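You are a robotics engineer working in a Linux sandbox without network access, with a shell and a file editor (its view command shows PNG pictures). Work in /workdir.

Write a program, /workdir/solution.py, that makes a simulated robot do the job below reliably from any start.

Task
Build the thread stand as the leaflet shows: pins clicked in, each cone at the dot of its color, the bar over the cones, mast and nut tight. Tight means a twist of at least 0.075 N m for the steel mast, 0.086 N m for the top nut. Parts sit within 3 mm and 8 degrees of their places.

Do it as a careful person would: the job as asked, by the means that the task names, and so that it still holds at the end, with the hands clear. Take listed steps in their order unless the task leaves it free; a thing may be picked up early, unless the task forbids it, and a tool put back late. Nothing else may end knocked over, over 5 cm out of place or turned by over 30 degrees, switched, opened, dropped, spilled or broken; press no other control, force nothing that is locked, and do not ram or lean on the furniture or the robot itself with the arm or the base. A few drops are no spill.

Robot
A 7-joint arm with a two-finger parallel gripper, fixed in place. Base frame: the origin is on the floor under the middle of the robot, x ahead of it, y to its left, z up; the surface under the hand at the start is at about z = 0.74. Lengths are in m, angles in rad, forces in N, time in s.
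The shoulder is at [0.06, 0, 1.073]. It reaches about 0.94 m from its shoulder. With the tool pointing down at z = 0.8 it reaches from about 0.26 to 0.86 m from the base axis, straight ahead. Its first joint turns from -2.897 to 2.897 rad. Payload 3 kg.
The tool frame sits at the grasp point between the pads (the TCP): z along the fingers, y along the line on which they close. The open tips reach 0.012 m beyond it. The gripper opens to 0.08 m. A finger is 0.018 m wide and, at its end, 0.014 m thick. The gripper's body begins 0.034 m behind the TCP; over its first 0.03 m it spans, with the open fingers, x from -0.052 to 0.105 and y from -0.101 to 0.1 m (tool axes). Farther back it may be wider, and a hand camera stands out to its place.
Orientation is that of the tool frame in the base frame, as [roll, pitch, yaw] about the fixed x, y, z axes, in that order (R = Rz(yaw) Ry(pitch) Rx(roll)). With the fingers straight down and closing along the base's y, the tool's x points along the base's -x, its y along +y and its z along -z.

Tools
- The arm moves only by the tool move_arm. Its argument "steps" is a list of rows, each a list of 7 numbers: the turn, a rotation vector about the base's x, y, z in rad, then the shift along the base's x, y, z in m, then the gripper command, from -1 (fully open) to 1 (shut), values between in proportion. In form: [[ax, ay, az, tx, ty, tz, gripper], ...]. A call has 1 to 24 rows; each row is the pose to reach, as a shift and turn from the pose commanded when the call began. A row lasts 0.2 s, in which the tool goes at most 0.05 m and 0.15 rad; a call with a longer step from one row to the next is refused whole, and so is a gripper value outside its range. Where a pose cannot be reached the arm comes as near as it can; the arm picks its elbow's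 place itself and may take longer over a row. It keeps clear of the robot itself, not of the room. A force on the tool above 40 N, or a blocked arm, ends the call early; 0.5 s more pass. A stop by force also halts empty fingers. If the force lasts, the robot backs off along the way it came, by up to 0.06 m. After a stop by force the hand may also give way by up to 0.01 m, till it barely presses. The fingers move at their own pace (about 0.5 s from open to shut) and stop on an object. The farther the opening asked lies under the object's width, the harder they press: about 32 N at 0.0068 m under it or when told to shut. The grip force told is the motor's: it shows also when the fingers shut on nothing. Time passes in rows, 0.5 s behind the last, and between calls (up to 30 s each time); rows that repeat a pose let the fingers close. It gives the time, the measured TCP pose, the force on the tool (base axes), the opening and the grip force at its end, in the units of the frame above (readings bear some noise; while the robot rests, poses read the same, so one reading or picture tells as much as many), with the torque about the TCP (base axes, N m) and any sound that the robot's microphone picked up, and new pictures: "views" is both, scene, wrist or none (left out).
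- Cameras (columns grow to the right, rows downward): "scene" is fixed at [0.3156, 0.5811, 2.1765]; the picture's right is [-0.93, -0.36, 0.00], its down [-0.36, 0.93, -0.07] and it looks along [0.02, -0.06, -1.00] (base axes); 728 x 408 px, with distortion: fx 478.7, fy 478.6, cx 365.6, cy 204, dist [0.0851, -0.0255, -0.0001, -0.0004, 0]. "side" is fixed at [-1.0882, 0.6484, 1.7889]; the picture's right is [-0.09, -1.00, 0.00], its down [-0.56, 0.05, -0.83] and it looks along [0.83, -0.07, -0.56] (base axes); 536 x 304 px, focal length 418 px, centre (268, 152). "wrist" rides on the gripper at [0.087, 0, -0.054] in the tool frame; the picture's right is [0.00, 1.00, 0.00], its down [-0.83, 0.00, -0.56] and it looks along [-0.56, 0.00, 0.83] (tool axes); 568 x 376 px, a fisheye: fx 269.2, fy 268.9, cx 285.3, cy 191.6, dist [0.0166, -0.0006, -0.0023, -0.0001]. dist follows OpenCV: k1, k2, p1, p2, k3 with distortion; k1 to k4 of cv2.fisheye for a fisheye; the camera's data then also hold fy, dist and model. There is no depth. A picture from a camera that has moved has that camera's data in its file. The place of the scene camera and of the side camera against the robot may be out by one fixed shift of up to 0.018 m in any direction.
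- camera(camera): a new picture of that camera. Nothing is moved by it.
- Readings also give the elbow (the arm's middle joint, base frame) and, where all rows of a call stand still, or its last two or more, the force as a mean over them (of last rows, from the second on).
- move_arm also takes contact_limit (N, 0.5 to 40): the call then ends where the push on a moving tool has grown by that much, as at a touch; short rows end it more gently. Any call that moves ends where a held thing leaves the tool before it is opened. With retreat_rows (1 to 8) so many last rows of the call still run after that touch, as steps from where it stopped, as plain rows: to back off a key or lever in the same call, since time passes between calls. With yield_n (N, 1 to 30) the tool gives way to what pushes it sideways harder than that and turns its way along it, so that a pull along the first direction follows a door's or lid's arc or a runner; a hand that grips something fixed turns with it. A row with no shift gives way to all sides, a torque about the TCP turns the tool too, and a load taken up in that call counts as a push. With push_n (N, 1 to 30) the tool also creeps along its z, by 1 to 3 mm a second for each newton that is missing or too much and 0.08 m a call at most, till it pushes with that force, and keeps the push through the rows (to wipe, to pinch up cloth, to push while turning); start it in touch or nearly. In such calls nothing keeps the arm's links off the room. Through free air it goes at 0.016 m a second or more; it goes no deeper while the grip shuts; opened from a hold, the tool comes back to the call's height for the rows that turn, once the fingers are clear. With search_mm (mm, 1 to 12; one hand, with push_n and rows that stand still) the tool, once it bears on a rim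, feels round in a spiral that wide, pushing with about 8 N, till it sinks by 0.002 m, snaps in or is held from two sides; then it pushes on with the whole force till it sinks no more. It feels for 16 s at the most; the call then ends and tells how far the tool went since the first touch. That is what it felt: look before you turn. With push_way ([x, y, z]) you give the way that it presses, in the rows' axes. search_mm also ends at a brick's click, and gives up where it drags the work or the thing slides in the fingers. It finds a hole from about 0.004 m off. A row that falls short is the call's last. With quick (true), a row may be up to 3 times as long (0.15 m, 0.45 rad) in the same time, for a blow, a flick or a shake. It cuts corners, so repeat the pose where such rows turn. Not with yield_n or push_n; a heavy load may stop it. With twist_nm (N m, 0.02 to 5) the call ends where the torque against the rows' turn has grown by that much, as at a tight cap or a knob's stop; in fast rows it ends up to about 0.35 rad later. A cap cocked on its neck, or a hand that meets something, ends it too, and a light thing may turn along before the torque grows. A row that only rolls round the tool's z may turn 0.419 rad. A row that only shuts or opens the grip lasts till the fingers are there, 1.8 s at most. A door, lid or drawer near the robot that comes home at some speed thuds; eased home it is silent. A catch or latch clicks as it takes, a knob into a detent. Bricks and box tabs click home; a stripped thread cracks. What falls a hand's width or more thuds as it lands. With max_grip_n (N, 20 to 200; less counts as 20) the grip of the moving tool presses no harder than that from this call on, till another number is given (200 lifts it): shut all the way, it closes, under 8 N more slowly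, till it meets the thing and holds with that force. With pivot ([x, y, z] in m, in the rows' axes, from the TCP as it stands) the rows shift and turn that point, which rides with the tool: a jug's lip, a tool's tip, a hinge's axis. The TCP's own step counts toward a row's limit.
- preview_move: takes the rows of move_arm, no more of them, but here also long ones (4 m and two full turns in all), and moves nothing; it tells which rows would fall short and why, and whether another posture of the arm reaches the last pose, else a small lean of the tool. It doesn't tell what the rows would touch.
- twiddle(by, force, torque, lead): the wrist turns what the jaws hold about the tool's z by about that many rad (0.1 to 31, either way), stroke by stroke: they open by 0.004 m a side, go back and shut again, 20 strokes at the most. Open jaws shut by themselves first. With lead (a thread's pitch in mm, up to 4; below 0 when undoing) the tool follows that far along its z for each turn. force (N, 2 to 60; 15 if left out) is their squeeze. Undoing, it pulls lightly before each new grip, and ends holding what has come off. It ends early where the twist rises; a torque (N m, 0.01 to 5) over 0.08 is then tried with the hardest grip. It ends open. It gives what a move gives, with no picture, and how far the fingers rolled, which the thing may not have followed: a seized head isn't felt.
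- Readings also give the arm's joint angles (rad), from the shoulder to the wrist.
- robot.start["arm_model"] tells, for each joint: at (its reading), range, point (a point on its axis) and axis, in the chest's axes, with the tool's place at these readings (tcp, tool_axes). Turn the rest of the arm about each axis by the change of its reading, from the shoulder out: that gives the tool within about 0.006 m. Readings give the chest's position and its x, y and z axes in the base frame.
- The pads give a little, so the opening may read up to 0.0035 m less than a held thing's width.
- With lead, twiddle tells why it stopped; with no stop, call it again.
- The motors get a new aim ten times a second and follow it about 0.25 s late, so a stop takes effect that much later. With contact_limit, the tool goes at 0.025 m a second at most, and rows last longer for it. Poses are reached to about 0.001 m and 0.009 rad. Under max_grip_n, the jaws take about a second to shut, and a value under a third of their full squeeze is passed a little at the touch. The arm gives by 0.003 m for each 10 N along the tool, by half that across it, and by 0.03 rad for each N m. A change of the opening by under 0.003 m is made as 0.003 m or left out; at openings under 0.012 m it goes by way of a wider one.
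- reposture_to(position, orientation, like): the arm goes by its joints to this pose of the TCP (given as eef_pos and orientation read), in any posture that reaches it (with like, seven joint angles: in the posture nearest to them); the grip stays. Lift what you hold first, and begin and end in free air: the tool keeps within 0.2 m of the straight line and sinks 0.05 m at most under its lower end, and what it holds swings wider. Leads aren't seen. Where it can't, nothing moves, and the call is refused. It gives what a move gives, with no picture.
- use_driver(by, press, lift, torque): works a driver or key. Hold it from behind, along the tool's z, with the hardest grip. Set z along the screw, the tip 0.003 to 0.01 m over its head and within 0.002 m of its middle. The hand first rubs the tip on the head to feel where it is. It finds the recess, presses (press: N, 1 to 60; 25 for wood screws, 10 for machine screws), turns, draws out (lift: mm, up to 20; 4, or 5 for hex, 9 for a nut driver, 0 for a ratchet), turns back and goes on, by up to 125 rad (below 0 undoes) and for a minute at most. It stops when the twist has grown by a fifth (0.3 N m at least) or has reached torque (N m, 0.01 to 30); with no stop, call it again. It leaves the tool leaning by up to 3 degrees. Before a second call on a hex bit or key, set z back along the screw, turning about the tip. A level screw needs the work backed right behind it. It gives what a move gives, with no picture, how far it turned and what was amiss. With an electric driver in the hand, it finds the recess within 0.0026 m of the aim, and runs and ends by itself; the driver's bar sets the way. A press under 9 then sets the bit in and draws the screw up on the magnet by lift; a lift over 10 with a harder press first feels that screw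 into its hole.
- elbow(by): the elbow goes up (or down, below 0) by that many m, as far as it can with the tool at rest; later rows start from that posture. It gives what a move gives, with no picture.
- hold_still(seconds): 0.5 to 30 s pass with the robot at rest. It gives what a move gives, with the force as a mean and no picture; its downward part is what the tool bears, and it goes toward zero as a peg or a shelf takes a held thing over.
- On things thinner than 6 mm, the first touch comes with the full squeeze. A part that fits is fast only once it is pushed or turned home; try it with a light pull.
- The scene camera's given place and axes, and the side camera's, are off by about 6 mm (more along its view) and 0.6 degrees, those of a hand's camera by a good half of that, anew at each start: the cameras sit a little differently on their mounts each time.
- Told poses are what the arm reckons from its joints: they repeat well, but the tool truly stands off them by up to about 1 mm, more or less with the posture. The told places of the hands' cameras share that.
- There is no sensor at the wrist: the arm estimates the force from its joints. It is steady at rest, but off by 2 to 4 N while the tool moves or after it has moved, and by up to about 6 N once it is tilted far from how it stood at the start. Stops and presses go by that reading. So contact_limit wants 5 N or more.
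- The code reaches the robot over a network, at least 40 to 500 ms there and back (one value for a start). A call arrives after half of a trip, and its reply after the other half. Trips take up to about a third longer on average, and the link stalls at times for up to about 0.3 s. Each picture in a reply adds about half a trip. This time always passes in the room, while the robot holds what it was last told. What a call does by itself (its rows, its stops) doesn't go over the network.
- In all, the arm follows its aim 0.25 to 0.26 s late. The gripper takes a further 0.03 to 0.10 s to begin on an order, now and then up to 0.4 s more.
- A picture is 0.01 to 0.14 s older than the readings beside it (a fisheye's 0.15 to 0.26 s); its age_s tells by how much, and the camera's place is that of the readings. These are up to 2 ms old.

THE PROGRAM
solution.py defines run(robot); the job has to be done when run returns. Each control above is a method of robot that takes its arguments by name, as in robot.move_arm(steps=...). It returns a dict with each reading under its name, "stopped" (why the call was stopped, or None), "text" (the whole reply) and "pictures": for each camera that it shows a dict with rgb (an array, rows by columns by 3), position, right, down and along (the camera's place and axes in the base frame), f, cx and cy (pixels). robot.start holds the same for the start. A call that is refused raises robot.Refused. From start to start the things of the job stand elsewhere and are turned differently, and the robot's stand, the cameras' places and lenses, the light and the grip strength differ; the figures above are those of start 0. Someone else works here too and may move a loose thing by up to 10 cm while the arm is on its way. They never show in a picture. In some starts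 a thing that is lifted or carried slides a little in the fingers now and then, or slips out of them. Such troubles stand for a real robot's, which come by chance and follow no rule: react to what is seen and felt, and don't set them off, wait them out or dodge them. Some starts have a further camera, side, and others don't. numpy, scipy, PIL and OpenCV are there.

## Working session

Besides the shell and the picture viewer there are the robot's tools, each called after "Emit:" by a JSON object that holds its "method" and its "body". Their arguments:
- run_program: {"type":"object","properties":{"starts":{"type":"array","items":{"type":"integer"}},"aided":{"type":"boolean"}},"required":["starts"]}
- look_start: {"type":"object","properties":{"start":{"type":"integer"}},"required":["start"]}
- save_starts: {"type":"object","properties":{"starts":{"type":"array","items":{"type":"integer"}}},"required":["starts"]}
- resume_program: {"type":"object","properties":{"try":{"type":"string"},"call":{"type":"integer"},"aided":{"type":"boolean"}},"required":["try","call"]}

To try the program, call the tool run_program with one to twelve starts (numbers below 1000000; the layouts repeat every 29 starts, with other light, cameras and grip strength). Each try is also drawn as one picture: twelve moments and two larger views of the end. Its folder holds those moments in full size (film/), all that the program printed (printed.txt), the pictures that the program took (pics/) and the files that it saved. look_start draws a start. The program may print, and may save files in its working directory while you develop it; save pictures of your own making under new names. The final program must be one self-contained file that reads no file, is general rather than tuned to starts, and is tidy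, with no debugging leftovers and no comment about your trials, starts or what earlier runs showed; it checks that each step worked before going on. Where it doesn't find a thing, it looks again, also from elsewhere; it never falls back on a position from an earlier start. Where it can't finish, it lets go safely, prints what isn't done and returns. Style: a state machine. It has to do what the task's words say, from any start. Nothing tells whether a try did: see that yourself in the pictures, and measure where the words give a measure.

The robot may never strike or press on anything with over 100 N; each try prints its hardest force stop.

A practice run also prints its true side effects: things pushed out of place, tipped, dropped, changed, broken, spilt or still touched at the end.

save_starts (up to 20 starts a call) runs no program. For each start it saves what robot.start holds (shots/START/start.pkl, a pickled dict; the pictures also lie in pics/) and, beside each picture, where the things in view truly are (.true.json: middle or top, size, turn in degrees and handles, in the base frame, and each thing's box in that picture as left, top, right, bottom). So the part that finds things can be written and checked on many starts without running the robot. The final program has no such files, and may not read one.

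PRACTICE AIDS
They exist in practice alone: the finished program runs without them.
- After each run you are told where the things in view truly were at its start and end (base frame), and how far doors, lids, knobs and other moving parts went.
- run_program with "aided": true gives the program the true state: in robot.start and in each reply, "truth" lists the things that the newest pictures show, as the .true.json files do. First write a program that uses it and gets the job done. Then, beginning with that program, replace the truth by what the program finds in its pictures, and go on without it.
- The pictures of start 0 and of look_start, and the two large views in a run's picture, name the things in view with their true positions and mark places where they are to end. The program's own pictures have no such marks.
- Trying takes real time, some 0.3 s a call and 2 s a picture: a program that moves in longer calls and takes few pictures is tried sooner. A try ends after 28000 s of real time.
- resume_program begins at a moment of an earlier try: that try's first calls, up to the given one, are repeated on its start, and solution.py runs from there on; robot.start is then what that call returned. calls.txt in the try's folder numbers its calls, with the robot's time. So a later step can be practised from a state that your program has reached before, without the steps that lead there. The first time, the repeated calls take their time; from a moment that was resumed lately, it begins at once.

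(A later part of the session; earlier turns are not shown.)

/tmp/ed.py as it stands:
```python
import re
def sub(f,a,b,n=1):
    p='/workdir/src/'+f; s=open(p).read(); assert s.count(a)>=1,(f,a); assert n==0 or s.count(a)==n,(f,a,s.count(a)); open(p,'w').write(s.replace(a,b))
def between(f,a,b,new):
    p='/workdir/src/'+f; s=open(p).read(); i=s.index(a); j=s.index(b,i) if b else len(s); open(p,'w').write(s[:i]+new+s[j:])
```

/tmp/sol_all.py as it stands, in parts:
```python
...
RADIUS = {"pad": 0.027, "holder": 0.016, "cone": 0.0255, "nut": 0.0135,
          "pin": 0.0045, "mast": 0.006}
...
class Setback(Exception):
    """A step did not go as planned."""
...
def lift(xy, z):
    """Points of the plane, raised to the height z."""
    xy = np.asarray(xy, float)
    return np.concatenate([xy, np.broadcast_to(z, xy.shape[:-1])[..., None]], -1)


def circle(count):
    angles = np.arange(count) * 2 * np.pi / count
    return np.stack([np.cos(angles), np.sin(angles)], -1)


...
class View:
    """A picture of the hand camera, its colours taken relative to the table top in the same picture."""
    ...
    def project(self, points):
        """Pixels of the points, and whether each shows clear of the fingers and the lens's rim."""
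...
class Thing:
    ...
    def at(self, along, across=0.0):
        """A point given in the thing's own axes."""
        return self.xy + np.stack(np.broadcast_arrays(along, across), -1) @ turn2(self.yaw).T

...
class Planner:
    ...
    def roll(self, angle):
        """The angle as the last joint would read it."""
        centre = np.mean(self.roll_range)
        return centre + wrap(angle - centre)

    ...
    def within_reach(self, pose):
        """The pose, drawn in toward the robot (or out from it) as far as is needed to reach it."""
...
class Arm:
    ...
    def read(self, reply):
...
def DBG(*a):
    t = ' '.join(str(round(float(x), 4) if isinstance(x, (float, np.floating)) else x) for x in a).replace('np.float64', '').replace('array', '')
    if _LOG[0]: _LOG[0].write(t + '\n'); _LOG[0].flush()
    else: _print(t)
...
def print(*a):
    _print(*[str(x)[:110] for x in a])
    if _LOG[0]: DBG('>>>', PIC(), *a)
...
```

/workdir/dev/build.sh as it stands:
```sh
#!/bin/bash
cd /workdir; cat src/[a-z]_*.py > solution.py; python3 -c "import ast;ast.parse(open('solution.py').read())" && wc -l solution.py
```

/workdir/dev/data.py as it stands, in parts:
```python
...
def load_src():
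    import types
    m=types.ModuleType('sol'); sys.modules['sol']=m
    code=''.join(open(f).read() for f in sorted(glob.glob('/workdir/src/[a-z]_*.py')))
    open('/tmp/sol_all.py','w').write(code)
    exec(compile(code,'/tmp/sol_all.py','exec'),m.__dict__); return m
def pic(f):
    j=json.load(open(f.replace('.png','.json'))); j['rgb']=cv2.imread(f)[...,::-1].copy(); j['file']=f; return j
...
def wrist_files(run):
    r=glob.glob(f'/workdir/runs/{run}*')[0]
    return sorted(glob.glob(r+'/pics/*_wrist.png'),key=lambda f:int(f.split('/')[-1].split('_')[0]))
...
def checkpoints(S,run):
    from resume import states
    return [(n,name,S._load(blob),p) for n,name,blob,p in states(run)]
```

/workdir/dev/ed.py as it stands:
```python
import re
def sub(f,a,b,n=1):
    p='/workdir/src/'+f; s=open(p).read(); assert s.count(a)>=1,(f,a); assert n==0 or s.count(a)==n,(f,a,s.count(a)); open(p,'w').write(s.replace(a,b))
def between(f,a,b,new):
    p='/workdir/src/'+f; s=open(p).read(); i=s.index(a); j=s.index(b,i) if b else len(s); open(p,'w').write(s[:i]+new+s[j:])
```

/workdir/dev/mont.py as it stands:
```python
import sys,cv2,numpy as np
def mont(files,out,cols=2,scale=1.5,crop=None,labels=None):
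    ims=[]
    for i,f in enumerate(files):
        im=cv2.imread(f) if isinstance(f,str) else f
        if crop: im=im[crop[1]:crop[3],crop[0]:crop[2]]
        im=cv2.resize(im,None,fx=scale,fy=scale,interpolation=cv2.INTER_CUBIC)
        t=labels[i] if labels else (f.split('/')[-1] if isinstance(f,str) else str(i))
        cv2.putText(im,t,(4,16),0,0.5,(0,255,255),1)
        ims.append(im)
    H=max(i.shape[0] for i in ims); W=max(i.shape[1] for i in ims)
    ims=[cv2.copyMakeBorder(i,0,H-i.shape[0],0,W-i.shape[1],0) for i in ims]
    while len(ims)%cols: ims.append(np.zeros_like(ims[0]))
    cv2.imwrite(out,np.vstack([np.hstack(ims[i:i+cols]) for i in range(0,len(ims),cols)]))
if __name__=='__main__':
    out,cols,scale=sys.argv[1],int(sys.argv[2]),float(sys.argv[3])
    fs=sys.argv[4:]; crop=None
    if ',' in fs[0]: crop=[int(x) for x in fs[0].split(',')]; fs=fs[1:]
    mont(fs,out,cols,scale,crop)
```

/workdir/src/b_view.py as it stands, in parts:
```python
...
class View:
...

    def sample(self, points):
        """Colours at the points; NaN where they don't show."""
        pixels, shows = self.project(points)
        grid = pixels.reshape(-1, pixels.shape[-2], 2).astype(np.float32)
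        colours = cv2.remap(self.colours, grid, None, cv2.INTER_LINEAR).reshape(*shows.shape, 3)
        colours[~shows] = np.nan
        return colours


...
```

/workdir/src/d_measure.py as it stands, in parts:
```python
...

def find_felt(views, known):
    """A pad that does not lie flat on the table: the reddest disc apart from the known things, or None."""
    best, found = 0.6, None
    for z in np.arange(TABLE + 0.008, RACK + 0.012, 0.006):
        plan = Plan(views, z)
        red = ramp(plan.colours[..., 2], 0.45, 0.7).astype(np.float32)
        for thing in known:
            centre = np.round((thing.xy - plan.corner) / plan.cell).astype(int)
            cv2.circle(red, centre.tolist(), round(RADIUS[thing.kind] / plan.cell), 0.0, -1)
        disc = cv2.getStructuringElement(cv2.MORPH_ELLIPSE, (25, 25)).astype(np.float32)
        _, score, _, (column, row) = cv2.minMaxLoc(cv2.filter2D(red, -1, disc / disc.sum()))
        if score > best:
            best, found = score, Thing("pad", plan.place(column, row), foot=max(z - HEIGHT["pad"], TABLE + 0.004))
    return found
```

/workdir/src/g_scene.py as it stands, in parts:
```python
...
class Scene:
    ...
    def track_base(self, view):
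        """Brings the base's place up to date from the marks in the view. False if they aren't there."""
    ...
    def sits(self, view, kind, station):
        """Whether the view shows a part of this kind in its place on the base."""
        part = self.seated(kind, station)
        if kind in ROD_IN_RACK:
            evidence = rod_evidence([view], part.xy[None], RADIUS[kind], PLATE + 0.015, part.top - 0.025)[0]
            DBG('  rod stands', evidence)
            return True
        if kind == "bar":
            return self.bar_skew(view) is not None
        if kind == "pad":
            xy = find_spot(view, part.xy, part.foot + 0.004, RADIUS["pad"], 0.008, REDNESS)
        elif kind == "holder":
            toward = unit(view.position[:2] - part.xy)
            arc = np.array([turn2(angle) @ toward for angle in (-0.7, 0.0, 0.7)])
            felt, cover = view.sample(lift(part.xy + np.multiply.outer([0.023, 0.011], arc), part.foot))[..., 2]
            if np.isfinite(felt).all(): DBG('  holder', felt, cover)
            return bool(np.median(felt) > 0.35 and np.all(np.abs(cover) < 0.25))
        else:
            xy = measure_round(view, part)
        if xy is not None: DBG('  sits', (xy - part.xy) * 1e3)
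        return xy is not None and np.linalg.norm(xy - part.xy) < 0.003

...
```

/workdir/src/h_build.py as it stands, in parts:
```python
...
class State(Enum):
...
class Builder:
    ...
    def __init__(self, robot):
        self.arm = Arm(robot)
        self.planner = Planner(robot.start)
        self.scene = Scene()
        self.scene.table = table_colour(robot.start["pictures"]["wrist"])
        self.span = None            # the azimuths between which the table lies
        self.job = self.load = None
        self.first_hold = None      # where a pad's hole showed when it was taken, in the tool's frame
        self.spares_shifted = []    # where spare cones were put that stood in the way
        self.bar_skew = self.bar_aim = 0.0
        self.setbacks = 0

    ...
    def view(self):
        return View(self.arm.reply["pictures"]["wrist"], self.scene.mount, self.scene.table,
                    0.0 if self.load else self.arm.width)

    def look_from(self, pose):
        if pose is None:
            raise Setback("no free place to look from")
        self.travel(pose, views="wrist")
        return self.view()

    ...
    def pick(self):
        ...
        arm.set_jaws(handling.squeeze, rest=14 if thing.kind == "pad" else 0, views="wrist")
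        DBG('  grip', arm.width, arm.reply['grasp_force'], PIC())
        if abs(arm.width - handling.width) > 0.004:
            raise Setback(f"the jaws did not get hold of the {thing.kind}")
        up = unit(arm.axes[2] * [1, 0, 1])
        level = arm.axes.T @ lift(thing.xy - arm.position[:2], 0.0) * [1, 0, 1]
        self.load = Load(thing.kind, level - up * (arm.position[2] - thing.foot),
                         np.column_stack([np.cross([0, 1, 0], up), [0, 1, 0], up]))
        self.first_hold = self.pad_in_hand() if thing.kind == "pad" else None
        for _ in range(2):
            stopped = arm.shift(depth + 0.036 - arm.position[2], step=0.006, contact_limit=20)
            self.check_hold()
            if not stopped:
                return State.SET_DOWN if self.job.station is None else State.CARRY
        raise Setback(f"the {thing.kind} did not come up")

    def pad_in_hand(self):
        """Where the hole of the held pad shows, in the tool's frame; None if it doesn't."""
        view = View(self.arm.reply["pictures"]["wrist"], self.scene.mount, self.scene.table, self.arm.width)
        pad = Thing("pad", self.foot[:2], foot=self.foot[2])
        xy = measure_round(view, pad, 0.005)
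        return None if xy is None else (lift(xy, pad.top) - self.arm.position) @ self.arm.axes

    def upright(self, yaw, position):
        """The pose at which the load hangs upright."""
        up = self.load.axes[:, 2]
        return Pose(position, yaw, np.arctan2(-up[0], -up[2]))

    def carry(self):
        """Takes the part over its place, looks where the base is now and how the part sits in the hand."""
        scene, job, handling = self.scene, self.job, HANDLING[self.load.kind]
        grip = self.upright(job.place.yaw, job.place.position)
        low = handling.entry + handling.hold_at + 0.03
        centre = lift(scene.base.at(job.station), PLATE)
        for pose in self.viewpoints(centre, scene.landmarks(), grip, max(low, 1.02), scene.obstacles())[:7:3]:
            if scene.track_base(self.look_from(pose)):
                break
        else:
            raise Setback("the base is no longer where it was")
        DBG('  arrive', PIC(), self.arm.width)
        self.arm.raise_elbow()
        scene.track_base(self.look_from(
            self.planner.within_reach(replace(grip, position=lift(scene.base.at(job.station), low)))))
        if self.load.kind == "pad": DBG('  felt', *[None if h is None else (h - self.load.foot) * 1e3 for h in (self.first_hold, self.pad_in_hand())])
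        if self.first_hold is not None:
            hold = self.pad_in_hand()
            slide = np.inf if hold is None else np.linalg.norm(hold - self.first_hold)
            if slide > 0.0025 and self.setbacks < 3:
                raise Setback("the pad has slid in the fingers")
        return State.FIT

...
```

View /workdir/v/a.png

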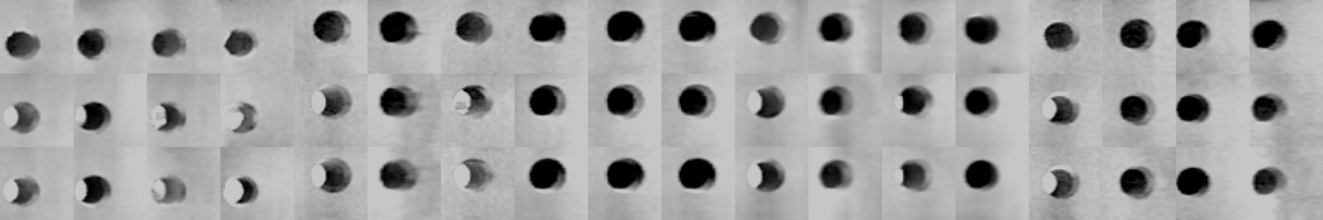

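```bash
cd /workdir && cat > /tmp/t1.py <<'EOF'
import sys,re; sys.path.insert(0,'/workdir/dev')
from data import *
S=load_src()
def felt(p,tilt,table,shift=(0,0,0)):
    pos=np.array(p['position']); ax=np.array([p['right'],p['down'],p['along']])
    R=np.linalg.lstsq(S.CAMERA_AXES,ax,rcond=None)[0].T
    tcp=pos-R@S.CAMERA_AT
    v=S.View(p,np.zeros(6),table,0.2)
    px,_=v.project((tcp+R@np.array([0,0,0.0055]))[None])
    return cv2.GaussianBlur(v.colours[...,2],(0,0),1.0),px[0]
rows=[]
for run in ['023_start17','024_start9','024_start2','024_start11']:
    F=wrist_files(run); txt=open(f'/workdir/runs/{run}/debug.txt').read()
    table=checkpoints(S,run)[3][2].scene.table
    for blk in txt.split('== ')[1:]:
        if not blk.startswith('pad'): continue
        g=re.search(r'grip .*/p(\d+)',blk); a=re.search(r'arrive c\d+/p(\d+)',blk); t=np.radians(float(re.search(r'tilt (-?\d+)',blk).group(1)))
        if not g or not a: continue
        A,c=felt(pic(F[int(g.group(1))]),t,table); out=[]
        m=(A>0.35).astype(np.uint8); z=np.zeros_like(m); cv2.circle(z,np.round(c).astype(int).tolist(),80,1,-1); cv2.circle(z,np.round(c).astype(int).tolist(),26,0,-1)
        m=cv2.erode(m,np.ones((5,5),np.uint8))&z
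        ims=[np.dstack([m*255.,A*255,A*255])]
        for k in (0,1):
            B,_=felt(pic(F[int(a.group(1))+k]),t,table)
            out.append([int(((np.roll(B,d,0)<0.25)&(m>0)).sum()) for d in (0,-3,3,-5,5)]); ims.append(np.dstack([((B<0.25)&(m>0))*255.,B*255,B*255]))
        print(run,round(np.degrees(t)),m.sum(),out); rows.append(np.vstack([i[200:376,200:370] for i in ims]))
im=np.vstack([np.hstack(rows[:9]),np.hstack(rows[9:18])]); cv2.imwrite('/workdir/v/a.png',np.clip(im,0,255).astype(np.uint8))
EOF
python3 /tmp/t1.py
```

```text
023_start17 -8 6883 [[0, 0, 0, 110, 78], [0, 16, 0, 196, 62]]
023_start17 -4 6736 [[0, 1, 2, 92, 107], [0, 0, 0, 77, 92]]
023_start17 -12 7108 [[0, 0, 0, 153, 56], [0, 0, 0, 0, 6]]
023_start17 -20 7379 [[0, 2, 0, 95, 45], [0, 0, 2, 86, 52]]
024_start9 -8 8103 [[0, 1, 4, 112, 92], [0, 5, 0, 173, 63]]
024_start9 12 5679 [[0, 0, 0, 36, 107], [0, 0, 0, 43, 124]]
024_start9 -12 8017 [[1, 3, 1, 130, 71], [0, 25, 0, 190, 13]]
024_start9 8 6083 [[0, 0, 0, 72, 81], [0, 1, 5, 99, 129]]
024_start9 8 6003 [[0, 0, 0, 77, 72], [0, 2, 2, 100, 133]]
024_start9 8 6065 [[0, 0, 0, 71, 83], [0, 2, 20, 93, 147]]
024_start2 -8 7314 [[0, 3, 5, 148, 116], [0, 41, 0, 237, 86]]
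024_start2 12 4960 [[1, 1, 1, 3, 108], [1, 1, 1, 9, 131]]
024_start2 0 6304 [[0, 8, 1, 131, 113], [0, 0, 0, 0, 96]]
024_start2 8 5417 [[0, 0, 0, 51, 119], [0, 0, 21, 40, 155]]
024_start11 -8 7059 [[0, 0, 0, 113, 54], [12, 38, 7, 204, 53]]
024_start11 4 5643 [[0, 1, 0, 62, 108], [0, 2, 0, 95, 83]]
024_start11 8 5677 [[0, 0, 0, 31, 93], [0, 0, 5, 19, 139]]
024_start11 12 5204 [[0, 0, 0, 38, 99], [0, 0, 0, 38, 101]]
```

View /workdir/v/a.png

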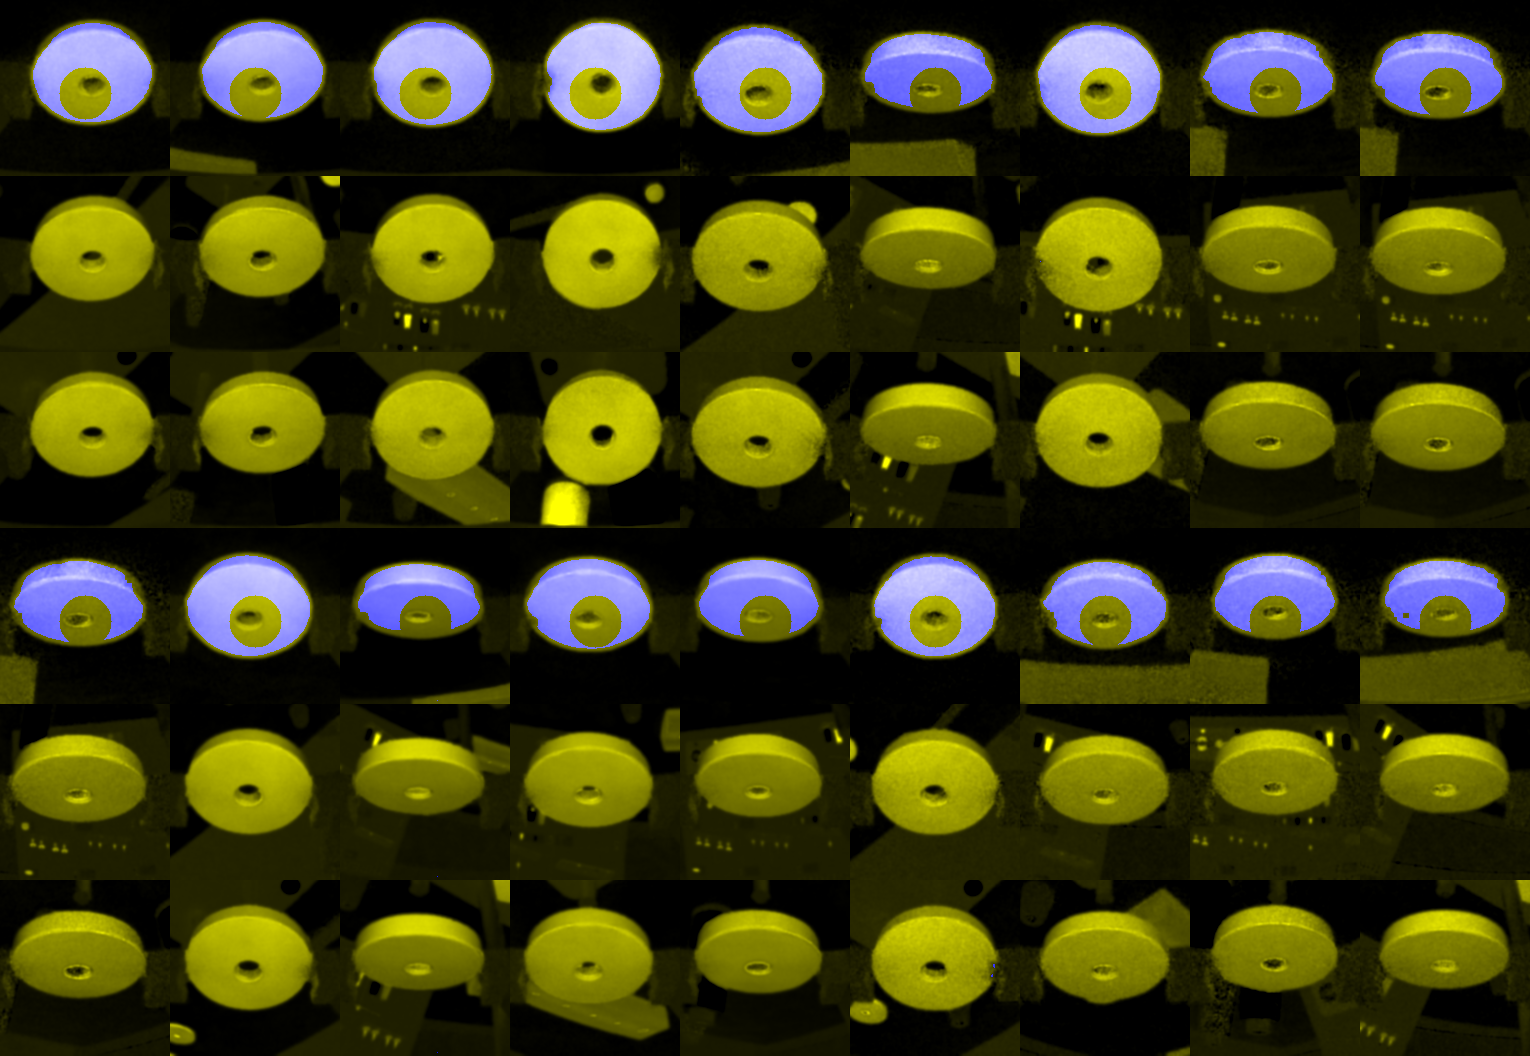

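```bash
cd /workdir && cat > /tmp/e4.py <<'EOF'
import sys; sys.path.insert(0,'/workdir/dev')
from ed import *
H='/workdir/src/h_build.py'; D='/workdir/src/d_measure.py'; G='/workdir/src/g_scene.py'
sub(D,'''def find_felt(views, known):''','''def felt_pixels(view, pad):
    """The pixels that the pad fills for certain, its hole aside."""
    def disc(radius):
        pixels = view.project(lift(pad.xy + radius * circle(32), np.array([[pad.foot], [pad.top]]).T[0][:, None][:, 0][0]))[0]
        return pixels
    return None


def find_felt(views, known):''')
between(D,'def felt_pixels','def find_felt','''def felt_pixels(view, pad):
    """Which pixels the pad fills for certain, its hole aside."""
    area = np.zeros(view.colours.shape[:2], np.uint8)
    for radius, value in ((RADIUS["pad"] + 0.002, 1), (0.011, 0)):
        rims = np.concatenate([lift(pad.xy + radius * circle(32), z) for z in (pad.foot, pad.top)])
        cv2.fillConvexPoly(area, cv2.convexHull(view.project(rims)[0].astype(np.int32)), value)
    red = cv2.erode((view.redness() > 0.35).astype(np.uint8), np.ones((5, 5), np.uint8))
    return (area & red) > 0


''')
sub('/workdir/src/b_view.py','''    def sample(self, points):''','''    def redness(self):
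        return cv2.GaussianBlur(self.colours[..., 2], (0, 0), 1.0)

    def sample(self, points):''')
sub(H,'''        self.first_hold = None      # where a pad's hole showed when it was taken, in the tool's frame''','''        self.felt = None            # the pixels that a pad filled when it was taken''')
sub(H,'''        self.first_hold = self.pad_in_hand() if thing.kind == "pad" else None
''','''        self.felt = felt_pixels(self.view(), thing) if thing.kind == "pad" else None
''')
between(H,'    def pad_in_hand(self):','    def upright(self','')
between(H,'''        scene.track_base(self.look_from(
            self.planner.within_reach(replace(grip''','''        return State.FIT''','''        view = self.look_from(self.planner.within_reach(replace(grip, position=lift(scene.base.at(job.station), low))))
        scene.track_base(view)
        if self.load.kind == "pad": DBG('  felt', self.felt.sum(), (view.redness()[self.felt] < 0.25).sum())
        if self.load.kind == "pad" and (view.redness()[self.felt] < 0.25).sum() > 50 and self.setbacks < 3:
            raise Setback("the pad has slid in the fingers")
''')
sub(G,'''            DBG('  rod stands', evidence)
            return True
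''','''            DBG('  rod stands', evidence)
            return evidence > 0.15
''')
EOF
python3 /tmp/e4.py && cat dev/ed.py && dev/build.sh && grep -n "felt_pixels" -A9 src/d_measure.py | head -30; grep -h "rod stands" runs/02[34]*/debug.txt | awk '{print $3}' | sort -n | tr '\n' ' '
```

```text
0.2993 0.3109 0.3424 0.3552 0.3697 0.3809 0.3959 0.4043 0.4097 0.4106 0.435 0.4527 0.5521 0.5731 0.6084 0.6089 0.6744 0.7019 0.7029 0.7107 0.7733 Traceback (most recent call last):
  File "/tmp/e4.py", line 4, in <module>
    sub(D,'''def find_felt(views, known):''','''def felt_pixels(view, pad):
    ~~~^^^^^^^^^^^^^^^^^^^^^^^^^^^^^^^^^^^^^^^^^^^^^^^^^^^^^^^^^^^^^^^^^^^^
        """The pixels that the pad fills for certain, its hole aside."""
        ^^^^^^^^^^^^^^^^^^^^^^^^^^^^^^^^^^^^^^^^^^^^^^^^^^^^^^^^^^^^^^^^
    ...<5 lines>...
    
    
    def find_felt(views, known):''')
    ^^^^^^^^^^^^^^^^^^^^^^^^^^^^^^^^
  File "/workdir/dev/ed.py", line 3, in sub
    p='/workdir/src/'+f; s=open(p).read(); assert s.count(a)>=1,(f,a); assert n==0 or s.count(a)==n,(f,a,s.count(a)); open(p,'w').write(s.replace(a,b))
                           ~~~~^^^
FileNotFoundError: [Errno 2] No such file or directory: '/workdir/src//workdir/src/d_measure.py'
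```

```bash
cd /workdir && sed -i "s#/workdir/src/##g" /tmp/e4.py && python3 /tmp/e4.py && dev/build.sh && grep -n "def felt_pixels" -A10 src/d_measure.py | head -30; sed -n '/def carry/,/return State.FIT/p' src/h_build.py; cat dev/dry.py | head -70
```

```text
1990 solution.py
208:def felt_pixels(view, pad):
209-    """Which pixels the pad fills for certain, its hole aside."""
210-    area = np.zeros(view.colours.shape[:2], np.uint8)
211-    for radius, value in ((RADIUS["pad"] + 0.002, 1), (0.011, 0)):
212-        rims = np.concatenate([lift(pad.xy + radius * circle(32), z) for z in (pad.foot, pad.top)])
213-        cv2.fillConvexPoly(area, cv2.convexHull(view.project(rims)[0].astype(np.int32)), value)
214-    red = cv2.erode((view.redness() > 0.35).astype(np.uint8), np.ones((5, 5), np.uint8))
215-    return (area & red) > 0
216-
217-
218-def find_felt(views, known):
    def carry(self):
        """Takes the part over its place, looks where the base is now and how the part sits in the hand."""
        scene, job, handling = self.scene, self.job, HANDLING[self.load.kind]
        grip = self.upright(job.place.yaw, job.place.position)
        low = handling.entry + handling.hold_at + 0.03
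        centre = lift(scene.base.at(job.station), PLATE)
        for pose in self.viewpoints(centre, scene.landmarks(), grip, max(low, 1.02), scene.obstacles())[:7:3]:
            if scene.track_base(self.look_from(pose)):
                break
        else:
            raise Setback("the base is no longer where it was")
        DBG('  arrive', PIC(), self.arm.width)
        self.arm.raise_elbow()
        view = self.look_from(self.planner.within_reach(replace(grip, position=lift(scene.base.at(job.station), low))))
        scene.track_base(view)
        if self.load.kind == "pad": DBG('  felt', self.felt.sum(), (view.redness()[self.felt] < 0.25).sum())
        if self.load.kind == "pad" and (view.redness()[self.felt] < 0.25).sum() > 50 and self.setbacks < 3:
            raise Setback("the pad has slid in the fingers")
        return State.FIT
"""dry run: kinematic robot, perfect sight; layouts from the first survey line of runs. usage: dry.py [-v] [-j SEED] layouts"""
import sys,re,time; sys.path.insert(0,'/workdir/dev')
from data import *
from scipy.spatial.transform import Rotation as R
S=load_src(); LOG=[]
S.DBG=lambda *a:LOG.append(' '.join(map(str,a))) if str(a[0]).startswith(('==','   **')) else None
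S.print=lambda *a:LOG.append('>>> '+' '.join(map(str,a))); S.SWIVEL=lambda b:''
def layouts():
    L={}
    for f in sorted(glob.glob('/workdir/runs/*/debug.txt')):
        t=open(f).read(); m=re.search(r'^mount.*\nsurvey (.*)$',t,re.M)
        if m: L[int(f.split('start')[1].split('/')[0])%29]=m.group(1)
    return L
class Robot:
    Refused=KeyError
    def __init__(s,n):
        s.start=pickle.load(open(f'/workdir/shots/{n}/start.pkl','rb')); s.p=np.array(s.start['eef_pos']); s.r=R.from_euler('xyz',s.start['orientation']); s.t=0; s.w=0.08; s.worst=(1,None)
    def rep(s,**k):
        B=s.B; az=B.planner.polar(s.p)[1]; y=s.r.as_matrix()[:,1]
        return {'eef_pos':s.p.tolist(),'orientation':s.r.as_euler('xyz').tolist(),'gripper_width':s.w,'grasp_force':5,'joint angles':[az,0,0,0,0,0,B.planner.roll(az-np.arctan2(-y[0],y[1]))],'stopped':None,'text':'','time_s':s.t,'heard':'snap','ft_force':[0,0,0],**k}
    def move_arm(s,steps,**k):
        a=np.array(steps); assert len(a)<=24; d=np.diff(np.vstack([np.zeros(6),a[:,:6]]),axis=0); assert np.linalg.norm(d[:,3:],axis=1).max()<0.05
        s.p=s.p+a[-1,3:6]; s.r=R.from_rotvec(a[-1,:3])*s.r; s.t+=0.2*len(a)+0.5; w=(1-a[-1,6])*0.04
        s.w=max(w,S.HANDLING[s.B.job.thing.kind].width) if s.B.job else w
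        return s.rep()
    def elbow(s,by): return s.rep()
    def reposture_to(s,**k): return s.rep()
    def twiddle(s,**k): return s.rep(**{'stopped':'torque asked for','fingers rolled':30})
def make(n,line,seed=None,kind=None):
    rb=Robot(n); B=S.Builder(rb); rb.B=B; c=B.scene; T=truth(n)
    full={k[:4]:k for k in list(S.HEIGHT)+['leaflet']}
    for k,v in re.findall(r'(\w+)\(([^)]*)\)',line):
        v=[float(x) for x in v.split(',') if x[0]!='z']; t=S.Thing(full[k],np.array(v[:2]),np.radians(v[2]) if len(v)>2 else 0.0,0.746 if k in('pin','mast') else S.TABLE)
        if k in('base','rack','leaf'): setattr(c,t.kind,t)
        else: c.loose.append(t)
    c.dots={}
    for i,col in enumerate(('yellow','green','red','blue')): c.dots[S.STATIONS[i]]=np.r_[0,S.heading(i)]
    for t in c.loose:
        if t.kind=='cone':
            t.colour=np.zeros(3)
            for i,col in enumerate(('yellow','green','red','blue')):
                if any(u['name'].startswith(col) and np.linalg.norm(t.xy-u['centre'][:2])<0.01 for u in T): t.colour=c.dots[S.STATIONS[i]]
    G=np.array([t.xy for t in c.things()]); az=[B.planner.polar(x)[1] for x in G]; B.span=min(az),max(az); G=np.r_[G,[c.loose[0].at(-0.14),c.loose[0].at(0.14)]]; c.outline=cv2.convexHull((G[:,None]+0.085*S.circle(8)).reshape(-1,2).astype(np.float32))
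    if seed is not None:
        g=np.random.default_rng(seed*100+n)
        for t in c.loose:
            if t.kind not in S.ROD_IN_RACK:
                for _ in range(5):
                    xy=t.xy+g.uniform(0,0.1)*S.heading(g.uniform(0,6.3))
                    if S.room(S.replace(t,xy=xy),c.obstacles(but=t))>0.02 and c.on_table(S.replace(t,xy=xy)) and 0.33<B.planner.polar(xy)[0]<0.87: t.xy=xy; break
    for k in S.ORDER if kind else ():
        if k==kind: break
        for x in S.PLACES[k]:
            t=c.candidates(k,x)[0]; c.loose.remove(t); c.fitted.append((k,x))
    return B
class V:
    def sample(s,p): return np.ones(p.shape)
S.Builder.view=lambda s:V(); S.Scene.check=lambda s,v:None; S.Scene.track_base=lambda s,v:True; S.Scene.sits=lambda *a:True; S.Scene.bar_skew=lambda s,v:0.0
S.Builder.still_there=lambda *a:True; S.measure_round=lambda v,t,*a:t.xy; S.find_rod=lambda v,xy,*a:(xy,1); S.bar_marks=lambda v,b,r:[((x,0),b.at(x)) for x in S.STATIONS]; S.Builder.pad_in_hand=lambda s:np.zeros(3)
def _map(c,views):
    B=CUR[0]; j=B.job
    if j and j.thing not in c.loose and (j.thing.kind,j.station) not in c.fitted:
        if j.station is None: j.thing.xy=j.thing.xy+(j.place.position-j.pick.position)[:2]; j.thing.foot=S.TABLE
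        c.loose.append(j.thing)
S.Scene.map=_map; CUR=[0]
if __name__=='__main__':
    a=sys.argv[1:]; verbose='-v' in a; seed=None
    if '-j' in a: i=a.index('-j'); seed=int(a[i+1]); del a[i:i+2]
    kind=None
    if '-k' in a: i=a.index('-k'); kind=a[i+1]; del a[i:i+2]
```

```bash
cd /workdir && sed -i 's/S.Builder.pad_in_hand=lambda s:np.zeros(3)/S.felt_pixels=lambda v,t:np.ones(3,bool)/; s/    def sample(s,p): return np.ones(p.shape)/    def sample(s,p): return np.ones(p.shape)\n    def redness(s): return np.ones(3)/' dev/dry.py && nproc && (timeout 550 python3 dev/dry.py -v -k pad 0 > /tmp/d0.txt 2>&1 & timeout 550 python3 dev/dry.py -v -k pad 11 > /tmp/d11.txt 2>&1 & timeout 550 python3 dev/dry.py -v -k holder 2 > /tmp/d2.txt 2>&1 & wait); for f in 0 11 2; do cut -c1-140 /tmp/d$f.txt | tail -24; done
```

```text
2
0 robot 669s cpu 142s least merit 0.13 >>> The stand is built.
     == pad 0.055 from [0.11 0.49] r 0.50 tilt -4 merit 0.59 rel 16 -> -54 
     == pad -0.125 from [0.38 0.53] r 0.62 tilt -16 merit 0.77 rel 11 -> 26 
     == pad 0.125 from [-0.07  0.64] r 0.65 tilt 0 merit 0.87 rel 18 -> -36 
     == pad None from [0.18 0.84] r 0.85 tilt -40 merit 0.13 rel 133 -> 99 [0.04 0.73]
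     == pad -0.055 from [0.04 0.73] r 0.73 tilt -4 merit 0.47 rel 59 -> 113 
     == holder -0.055 from [0.53 0.39] r 0.61 tilt -30 merit 0.38 rel 10 -> 33 
     == holder 0.055 from [0.05 0.54] r 0.54 tilt -4 merit 0.63 rel 29 -> -54 
     == holder -0.125 from [0.2  0.41] r 0.44 tilt -8 merit 0.90 rel -31 -> 26 
     == holder 0.125 from [0.38 0.24] r 0.40 tilt -12 merit 0.72 rel 43 -> 54 
     == cone -0.055 from [0.54 0.29] r 0.56 tilt -16 merit 0.79 rel 69 -> 23 
     == cone 0.055 from [0.43 0.17] r 0.41 tilt -16 merit 0.77 rel 86 -> -44 
     == cone -0.125 from [0.56 0.15] r 0.52 tilt 0 merit 0.92 rel -6 -> 26 
     == cone 0.125 from [0.71 0.39] r 0.76 tilt 4 merit 0.91 rel 19 -> 54 
     == bar 0.0 from [0.2 0.3] r 0.33 tilt -20 merit 0.87 rel 63 -> 79 
     == nut 0.0 from [0.33 0.16] r 0.31 tilt -16 merit 0.63 rel 39 -> 29 
11 robot 691s cpu 148s least merit 0.37 >>> The stand is built.
     == pad -0.055 from [0.2  0.49] r 0.51 tilt -8 merit 0.72 rel 35 -> 129 
     == pad -0.125 from [0.32 0.56] r 0.62 tilt 4 merit 0.88 rel -15 -> 43 
     == pad 0.125 from [0.21 0.66] r 0.67 tilt 8 merit 0.85 rel -17 -> -35 
     == pad None from [0.47 0.77] r 0.87 tilt -30 merit 0.39 rel 173 -> 131 [0.3 0.6]
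     == pad 0.055 from [0.3 0.6] r 0.65 tilt 12 merit 0.60 rel -39 -> 49 
     == holder -0.055 from [0.53 0.58] r 0.75 tilt -8 merit 0.66 rel 159 -> 129 
     == holder 0.055 from [0.59 0.23] r 0.58 tilt 4 merit 0.37 rel -23 -> 59 
     == holder -0.125 from [0.55 0.69] r 0.85 tilt -30 merit 0.65 rel 165 -> 43 
     == holder 0.125 from [0.33 0.44] r 0.52 tilt 8 merit 0.79 rel 91 -> -35 
     == cone -0.055 from [0.71 0.24] r 0.69 tilt -16 merit 0.76 rel 50 -> 39 
     == cone 0.055 from [0.66 0.14] r 0.61 tilt -16 merit 0.76 rel 86 -> -31 
     == cone -0.125 from [0.79 0.12] r 0.74 tilt 0 merit 0.91 rel 61 -> 43 
     == cone 0.125 from [0.79 0.28] r 0.79 tilt 8 merit 0.86 rel -21 -> 75 
     == bar 0.0 from [0.44 0.3 ] r 0.49 tilt -16 merit 0.86 rel 97 -> 94 
     == nut 0.0 from [0.58 0.12] r 0.53 tilt -4 merit 0.86 rel 17 -> 24 
2 robot 611s cpu 143s least merit 0.19 >>> The stand is built.
     == holder -0.055 from [0.56 0.55] r 0.74 tilt -8 merit 0.64 rel 122 -> 132 
     == holder -0.125 from [0.35 0.28] r 0.40 tilt -12 merit 0.91 rel 46 -> 45 
     == holder 0.125 from [0.66 0.39] r 0.71 tilt -25 merit 0.68 rel -63 -> -52 
     == cone None from [0.85 0.15] r 0.81 tilt -25 merit -0.33 rel 129 -> 131 [0.83 0.13]
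     == holder None from [0.87 0.27] r 0.86 tilt -25 merit 0.19 rel 172 -> -83 [0.67 0.4 ]
     == holder 0.055 from [0.67 0.4 ] r 0.73 tilt -12 merit 0.29 rel 37 -> -118 
     == cone -0.055 from [0.72 0.11] r 0.67 tilt -16 merit 0.74 rel 10 -> 42 
     == cone 0.055 from [0.66 0.06] r 0.60 tilt -16 merit 0.75 rel 104 -> -28 
     == cone -0.125 from [0.81 0.04] r 0.75 tilt 0 merit 0.90 rel 67 -> 45 
     == cone 0.125 from [0.76 0.2 ] r 0.72 tilt 0 merit 0.90 rel -16 -> -32 
     == bar None from [0.47 0.27] r 0.49 tilt -8 merit -0.81 rel -4 -> -6 [0.43 0.27]
        ** unwind [0.63 0.   0.   0.   0.   0.   0.1 ]
        ** unwound [0.63 0.   0.   0.   0.   0.   0.1 ]
     == bar 0.0 from [0.44 0.27] r 0.46 tilt -16 merit 0.72 rel -86 -> 97 
     == nut 0.0 from [0.55 0.11] r 0.50 tilt -4 merit 0.88 rel 28 -> 27 
```

Emit:
{"method": "run_program", "body": {"starts": [0,2,11,13,5]}}

```text
start 0: the program ran to its end; ended at 1260 s after 416 calls; force stops 0; side effects: none; picture: runs/027_start0/film.png
truly, at the start (base frame, m): thread stand base middle [0.347, 0.417, 0.754], turned -45.0 degrees; felt pad middle [-0.074, 0.639, 0.744], turned -48.0 degrees; cone holder middle [0.05, 0.542, 0.756], turned 140.0 degrees; yellow thread cone middle [0.559, 0.147, 0.796], turned 98.0 degrees; felt pad middle [0.181, 0.844, 0.744], turned 111.0 degrees; cone holder middle [0.204, 0.412, 0.756], turned 162.0 degrees; green thread cone middle [0.536, 0.288, 0.796], turned 7.0 degrees; felt pad middle [0.383, 0.526, 0.744], turned -90.0 degrees; cone holder middle [0.526, 0.39, 0.756], turned 87.0 degrees; red thread cone middle [0.434, 0.167, 0.796], turned -24.0 degrees; felt pad middle [0.114, 0.495, 0.744], turned 24.0 degrees; cone holder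 middle [0.384, 0.24, 0.756], turned 45.0 degrees; blue thread cone middle [0.707, 0.393, 0.796], turned 124.0 degrees; thread guide bar middle [0.197, 0.297, 0.745], turned 128.0 degrees; spool pin middle [0.218, 0.592, 0.788], turned -60.0 degrees; spool pin middle [0.197, 0.628, 0.788], turned -60.0 degrees
truly, at the end (base frame, m): thread stand base middle [0.346, 0.417, 0.754], turned -45.0 degrees; felt pad middle [0.435, 0.329, 0.758], turned -170.0 degrees; cone holder middle [0.05, 0.542, 0.756], turned 140.0 degrees; yellow thread cone middle [0.559, 0.147, 0.796], turned 98.0 degrees; felt pad middle [0.181, 0.844, 0.744], turned 111.0 degrees; cone holder middle [0.204, 0.412, 0.756], turned 162.0 degrees; green thread cone middle [0.536, 0.288, 0.796], turned 7.0 degrees; felt pad middle [0.258, 0.506, 0.758], turned -65.0 degrees; cone holder middle [0.526, 0.39, 0.756], turned 87.0 degrees; red thread cone middle [0.434, 0.167, 0.796], turned -24.0 degrees; felt pad middle [0.385, 0.378, 0.758], turned -80.0 degrees; cone holder middle [0.384, 0.24, 0.756], turned 45.0 degrees; blue thread cone middle [0.707, 0.393, 0.796], turned 124.0 degrees; thread guide bar middle [0.197, 0.297, 0.745], turned 128.0 degrees; spool pin middle [0.307, 0.456, 0.787], turned 76.0 degrees; spool pin middle [0.435, 0.329, 0.787], turned -54.0 degrees
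pick: the pad is no longer where it was
choose: the hand has no room to take a pad to its place
choose: the hand has no room to take a pad to its place
choose: the hand has no room to take a pad to its place
choose: the hand has no room to take a pad to its place
choose: the hand has no room to take a pad to its place
choose: the hand has no room to take a pad to its place
choose: the hand has no room to take a pad to its place
choose: the hand has no room to take a pad to its place
Not done: 1 x pad, 4 x holder, 4 x cone, 1 x bar, 1 x nut

start 2: the program ran to its end; ended at 1627 s after 577 calls; force stops 0; side effects: none; picture: runs/027_start2/film.png
truly, at the start (base frame, m): thread stand base middle [0.547, 0.353, 0.754], turned -47.0 degrees; felt pad middle [0.243, 0.536, 0.744], turned -106.0 degrees; cone holder middle [0.558, 0.554, 0.756], turned -161.0 degrees; yellow thread cone middle [0.812, 0.039, 0.796], turned -148.0 degrees; felt pad middle [0.142, 0.591, 0.744], turned -143.0 degrees; cone holder middle [0.659, 0.39, 0.756], turned 114.0 degrees; green thread cone middle [0.72, 0.112, 0.796], turned -44.0 degrees; felt pad middle [0.284, 0.416, 0.744], turned 58.0 degrees; cone holder middle [0.35, 0.276, 0.756], turned 118.0 degrees; red thread cone middle [0.661, 0.061, 0.796], turned -32.0 degrees; felt pad middle [0.213, 0.706, 0.744], turned -158.0 degrees; cone holder middle [0.874, 0.271, 0.756], turned 75.0 degrees; blue thread cone middle [0.758, 0.196, 0.796], turned -95.0 degrees; thread guide bar middle [0.469, 0.272, 0.745], turned -50.0 degrees; spool pin middle [0.513, 0.632, 0.788], turned -37.0 degrees; spool pin middle [0.48, 0.658, 0.788], turned -37.0 degrees
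truly, at the end (base frame, m): thread stand base middle [0.547, 0.353, 0.754], turned -47.0 degrees; felt pad middle [0.633, 0.261, 0.758], turned 106.0 degrees; cone holder middle [0.51, 0.393, 0.778], turned 12.0 degrees; yellow thread cone middle [0.812, 0.039, 0.796], turned -148.0 degrees; felt pad middle [0.462, 0.445, 0.758], turned -163.0 degrees; cone holder middle [0.663, 0.401, 0.753], turned -84.0 degrees; green thread cone middle [0.72, 0.112, 0.796], turned -44.0 degrees; felt pad middle [0.509, 0.393, 0.758], turned 129.0 degrees; cone holder middle [0.462, 0.444, 0.778], turned 119.0 degrees; red thread cone middle [0.661, 0.061, 0.796], turned -32.0 degrees; felt pad middle [0.584, 0.313, 0.758], turned -167.0 degrees; cone holder middle [0.874, 0.271, 0.756], turned 75.0 degrees; blue thread cone middle [0.758, 0.196, 0.796], turned -95.0 degrees; thread guide bar middle [0.469, 0.272, 0.745], turned -50.0 degrees; spool pin middle [0.51, 0.393, 0.787], turned 96.0 degrees; spool pin middle [0.584, 0.312, 0.787], turned -86.0 degrees
pick: the pad slipped out of the fingers
fit: the pad slipped out of the fingers
fit: the holder did not go down to its place
fit: the holder did not go down to its place
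fit: the holder did not go down to its place
set_down: the holder could not be set down
set_down: the holder could not be set down
set_down: the holder could not be set down
set_down: the holder could not be set down
set_down: the holder could not be set down
set_down: the holder could not be set down
Not done: 2 x holder, 4 x cone, 1 x bar, 1 x nut

start 11: the program ran to its end; ended at 1141 s after 394 calls; force stops 0; side effects: none; picture: runs/027_start11/film.png
truly, at the start (base frame, m): thread stand base middle [0.558, 0.408, 0.754], turned -47.0 degrees; felt pad middle [0.195, 0.49, 0.744], turned -52.0 degrees; cone holder middle [0.548, 0.696, 0.756], turned -13.0 degrees; yellow thread cone middle [0.79, 0.116, 0.796], turned 69.0 degrees; felt pad middle [0.206, 0.658, 0.744], turned -27.0 degrees; cone holder middle [0.329, 0.444, 0.756], turned 136.0 degrees; green thread cone middle [0.71, 0.243, 0.796], turned -46.0 degrees; felt pad middle [0.465, 0.776, 0.744], turned 102.0 degrees; cone holder middle [0.595, 0.229, 0.756], turned -121.0 degrees; red thread cone middle [0.655, 0.145, 0.796], turned -84.0 degrees; felt pad middle [0.324, 0.559, 0.744], turned -50.0 degrees; cone holder middle [0.532, 0.58, 0.756], turned -103.0 degrees; blue thread cone middle [0.792, 0.283, 0.796], turned -94.0 degrees; thread guide bar middle [0.442, 0.305, 0.745], turned -44.0 degrees; spool pin middle [0.418, 0.604, 0.788], turned -42.0 degrees; spool pin middle [0.387, 0.632, 0.788], turned -42.0 degrees
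truly, at the end (base frame, m): thread stand base middle [0.559, 0.407, 0.754], turned -47.0 degrees; felt pad middle [0.521, 0.447, 0.758], turned 9.0 degrees; cone holder middle [0.548, 0.696, 0.756], turned -13.0 degrees; yellow thread cone middle [0.79, 0.116, 0.796], turned 69.0 degrees; felt pad middle [0.644, 0.315, 0.758], turned -94.0 degrees; cone holder middle [0.329, 0.444, 0.756], turned 136.0 degrees; green thread cone middle [0.71, 0.243, 0.796], turned -46.0 degrees; felt pad middle [0.474, 0.782, 0.744], turned 102.0 degrees; cone holder middle [0.595, 0.229, 0.756], turned -121.0 degrees; red thread cone middle [0.655, 0.145, 0.796], turned -84.0 degrees; felt pad middle [0.473, 0.498, 0.758], turned -6.0 degrees; cone holder middle [0.532, 0.58, 0.756], turned -103.0 degrees; blue thread cone middle [0.792, 0.283, 0.796], turned -94.0 degrees; thread guide bar middle [0.442, 0.305, 0.745], turned -44.0 degrees; spool pin middle [0.644, 0.315, 0.787], turned -131.0 degrees; spool pin middle [0.473, 0.499, 0.787], turned -86.0 degrees
pick: the pad slipped out of the fingers
choose: the hand has no room to take a pad to its place
choose: the hand has no room to take a pad to its place
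choose: the hand has no room to take a pad to its place
choose: the hand has no room to take a pad to its place
choose: the hand has no room to take a pad to its place
choose: the hand has no room to take a pad to its place
choose: the hand has no room to take a pad to its place
Not done: 1 x pad, 4 x holder, 4 x cone, 1 x bar, 1 x nut

start 13: the program ran to its end; ended at 1743 s after 596 calls; force stops 0; side effects: none; picture: runs/027_start13/film.png
truly, at the start (base frame, m): thread stand base middle [0.576, 0.402, 0.754], turned -44.0 degrees; felt pad middle [0.319, 0.477, 0.744], turned 67.0 degrees; cone holder middle [0.667, 0.463, 0.756], turned -33.0 degrees; yellow thread cone middle [0.78, 0.138, 0.796], turned -43.0 degrees; felt pad middle [0.231, 0.555, 0.744], turned 19.0 degrees; cone holder middle [0.783, 0.346, 0.756], turned 143.0 degrees; green thread cone middle [0.701, 0.186, 0.796], turned -57.0 degrees; felt pad middle [0.183, 0.632, 0.744], turned -148.0 degrees; cone holder middle [0.624, 0.102, 0.756], turned -38.0 degrees; red thread cone middle [0.578, 0.144, 0.796], turned -43.0 degrees; felt pad middle [0.51, 0.75, 0.744], turned 75.0 degrees; cone holder middle [0.337, 0.357, 0.756], turned -131.0 degrees; blue thread cone middle [0.754, 0.257, 0.796], turned -36.0 degrees; thread guide bar middle [0.484, 0.315, 0.745], turned -53.0 degrees; spool pin middle [0.392, 0.628, 0.788], turned -46.0 degrees; spool pin middle [0.363, 0.659, 0.788], turned -46.0 degrees
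truly, at the end (base frame, m): thread stand base middle [0.576, 0.402, 0.754], turned -44.0 degrees; felt pad middle [0.536, 0.44, 0.758], turned 156.0 degrees; cone holder middle [0.667, 0.463, 0.756], turned -33.0 degrees; yellow thread cone middle [0.78, 0.138, 0.796], turned -43.0 degrees; felt pad middle [0.486, 0.489, 0.758], turned 15.0 degrees; cone holder middle [0.665, 0.314, 0.778], turned 69.0 degrees; green thread cone middle [0.701, 0.186, 0.796], turned -57.0 degrees; felt pad middle [0.665, 0.315, 0.758], turned 108.0 degrees; cone holder middle [0.536, 0.44, 0.778], turned 58.0 degrees; red thread cone middle [0.558, 0.165, 0.796], turned -43.0 degrees; felt pad middle [0.615, 0.364, 0.758], turned 21.0 degrees; cone holder middle [0.486, 0.489, 0.778], turned -125.0 degrees; blue thread cone middle [0.777, 0.202, 0.796], turned -36.0 degrees; thread guide bar middle [0.484, 0.315, 0.745], turned -53.0 degrees; spool pin middle [0.615, 0.364, 0.787], turned -90.0 degrees; spool pin middle [0.665, 0.315, 0.787], turned -129.0 degrees
fit: the pin did not go down to its place
choose: the hand has no room to take a holder to its place
choose: the hand has no room to take a holder to its place
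choose: the hand has no room to take a holder to its place
choose: the hand has no room to take a holder to its place
choose: the hand has no room to take a holder to its place
choose: the hand has no room to take a holder to its place
choose: the hand has no room to take a holder to its place
choose: the hand has no room to take a holder to its place
Not done: 1 x holder, 4 x cone, 1 x bar, 1 x nut

start 5: the program ran to its end; ended at 717 s after 200 calls; force stops 0; side effects: none; picture: runs/027_start5/film.png
truly, at the start (base frame, m): thread stand base middle [0.347, 0.488, 0.754], turned -45.0 degrees; felt pad middle [-0.058, 0.769, 0.744], turned 58.0 degrees; cone holder middle [0.386, 0.581, 0.756], turned 28.0 degrees; yellow thread cone middle [0.659, 0.161, 0.796], turned 62.0 degrees; felt pad middle [0.014, 0.561, 0.744], turned 149.0 degrees; cone holder middle [0.468, 0.512, 0.756], turned -118.0 degrees; green thread cone middle [0.552, 0.306, 0.796], turned 2.0 degrees; felt pad middle [0.282, 0.789, 0.744], turned 96.0 degrees; cone holder middle [0.381, 0.327, 0.756], turned 90.0 degrees; red thread cone middle [0.444, 0.232, 0.796], turned -180.0 degrees; felt pad middle [0.067, 0.673, 0.744], turned -12.0 degrees; cone holder middle [0.413, 0.641, 0.756], turned 119.0 degrees; blue thread cone middle [0.601, 0.428, 0.796], turned 11.0 degrees; thread guide bar middle [0.198, 0.438, 0.745], turned -35.0 degrees; spool pin middle [0.249, 0.689, 0.788], turned -40.0 degrees; spool pin middle [0.216, 0.716, 0.788], turned -40.0 degrees
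truly, at the end (base frame, m): thread stand base middle [0.346, 0.487, 0.754], turned -45.0 degrees; felt pad middle [-0.058, 0.769, 0.744], turned 58.0 degrees; cone holder middle [0.386, 0.581, 0.756], turned 28.0 degrees; yellow thread cone middle [0.659, 0.161, 0.796], turned 62.0 degrees; felt pad middle [0.014, 0.561, 0.744], turned 149.0 degrees; cone holder middle [0.468, 0.512, 0.756], turned -118.0 degrees; green thread cone middle [0.552, 0.306, 0.796], turned 2.0 degrees; felt pad middle [0.282, 0.789, 0.744], turned 96.0 degrees; cone holder middle [0.381, 0.327, 0.756], turned 90.0 degrees; red thread cone middle [0.444, 0.232, 0.796], turned -180.0 degrees; felt pad middle [0.067, 0.673, 0.744], turned -12.0 degrees; cone holder middle [0.413, 0.641, 0.756], turned 119.0 degrees; blue thread cone middle [0.601, 0.428, 0.796], turned 11.0 degrees; thread guide bar middle [0.198, 0.438, 0.745], turned -35.0 degrees; spool pin middle [0.308, 0.527, 0.787], turned 75.0 degrees; spool pin middle [0.259, 0.764, 0.745], turned 53.0 degrees
fit: the pin did not go down to its place
set_down: the pin could not be set down
set_down: the pin could not be set down
set_down: the pin could not be set down
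set_down: the pin could not be set down
set_down: the pin could not be set down
set_down: the pin could not be set down
set_down: the pin could not be set down
set_down: the pin could not be set down
Not done: 3 x pin, 4 x pad, 4 x holder, 4 x cone, 1 x bar, 1 x nut
```

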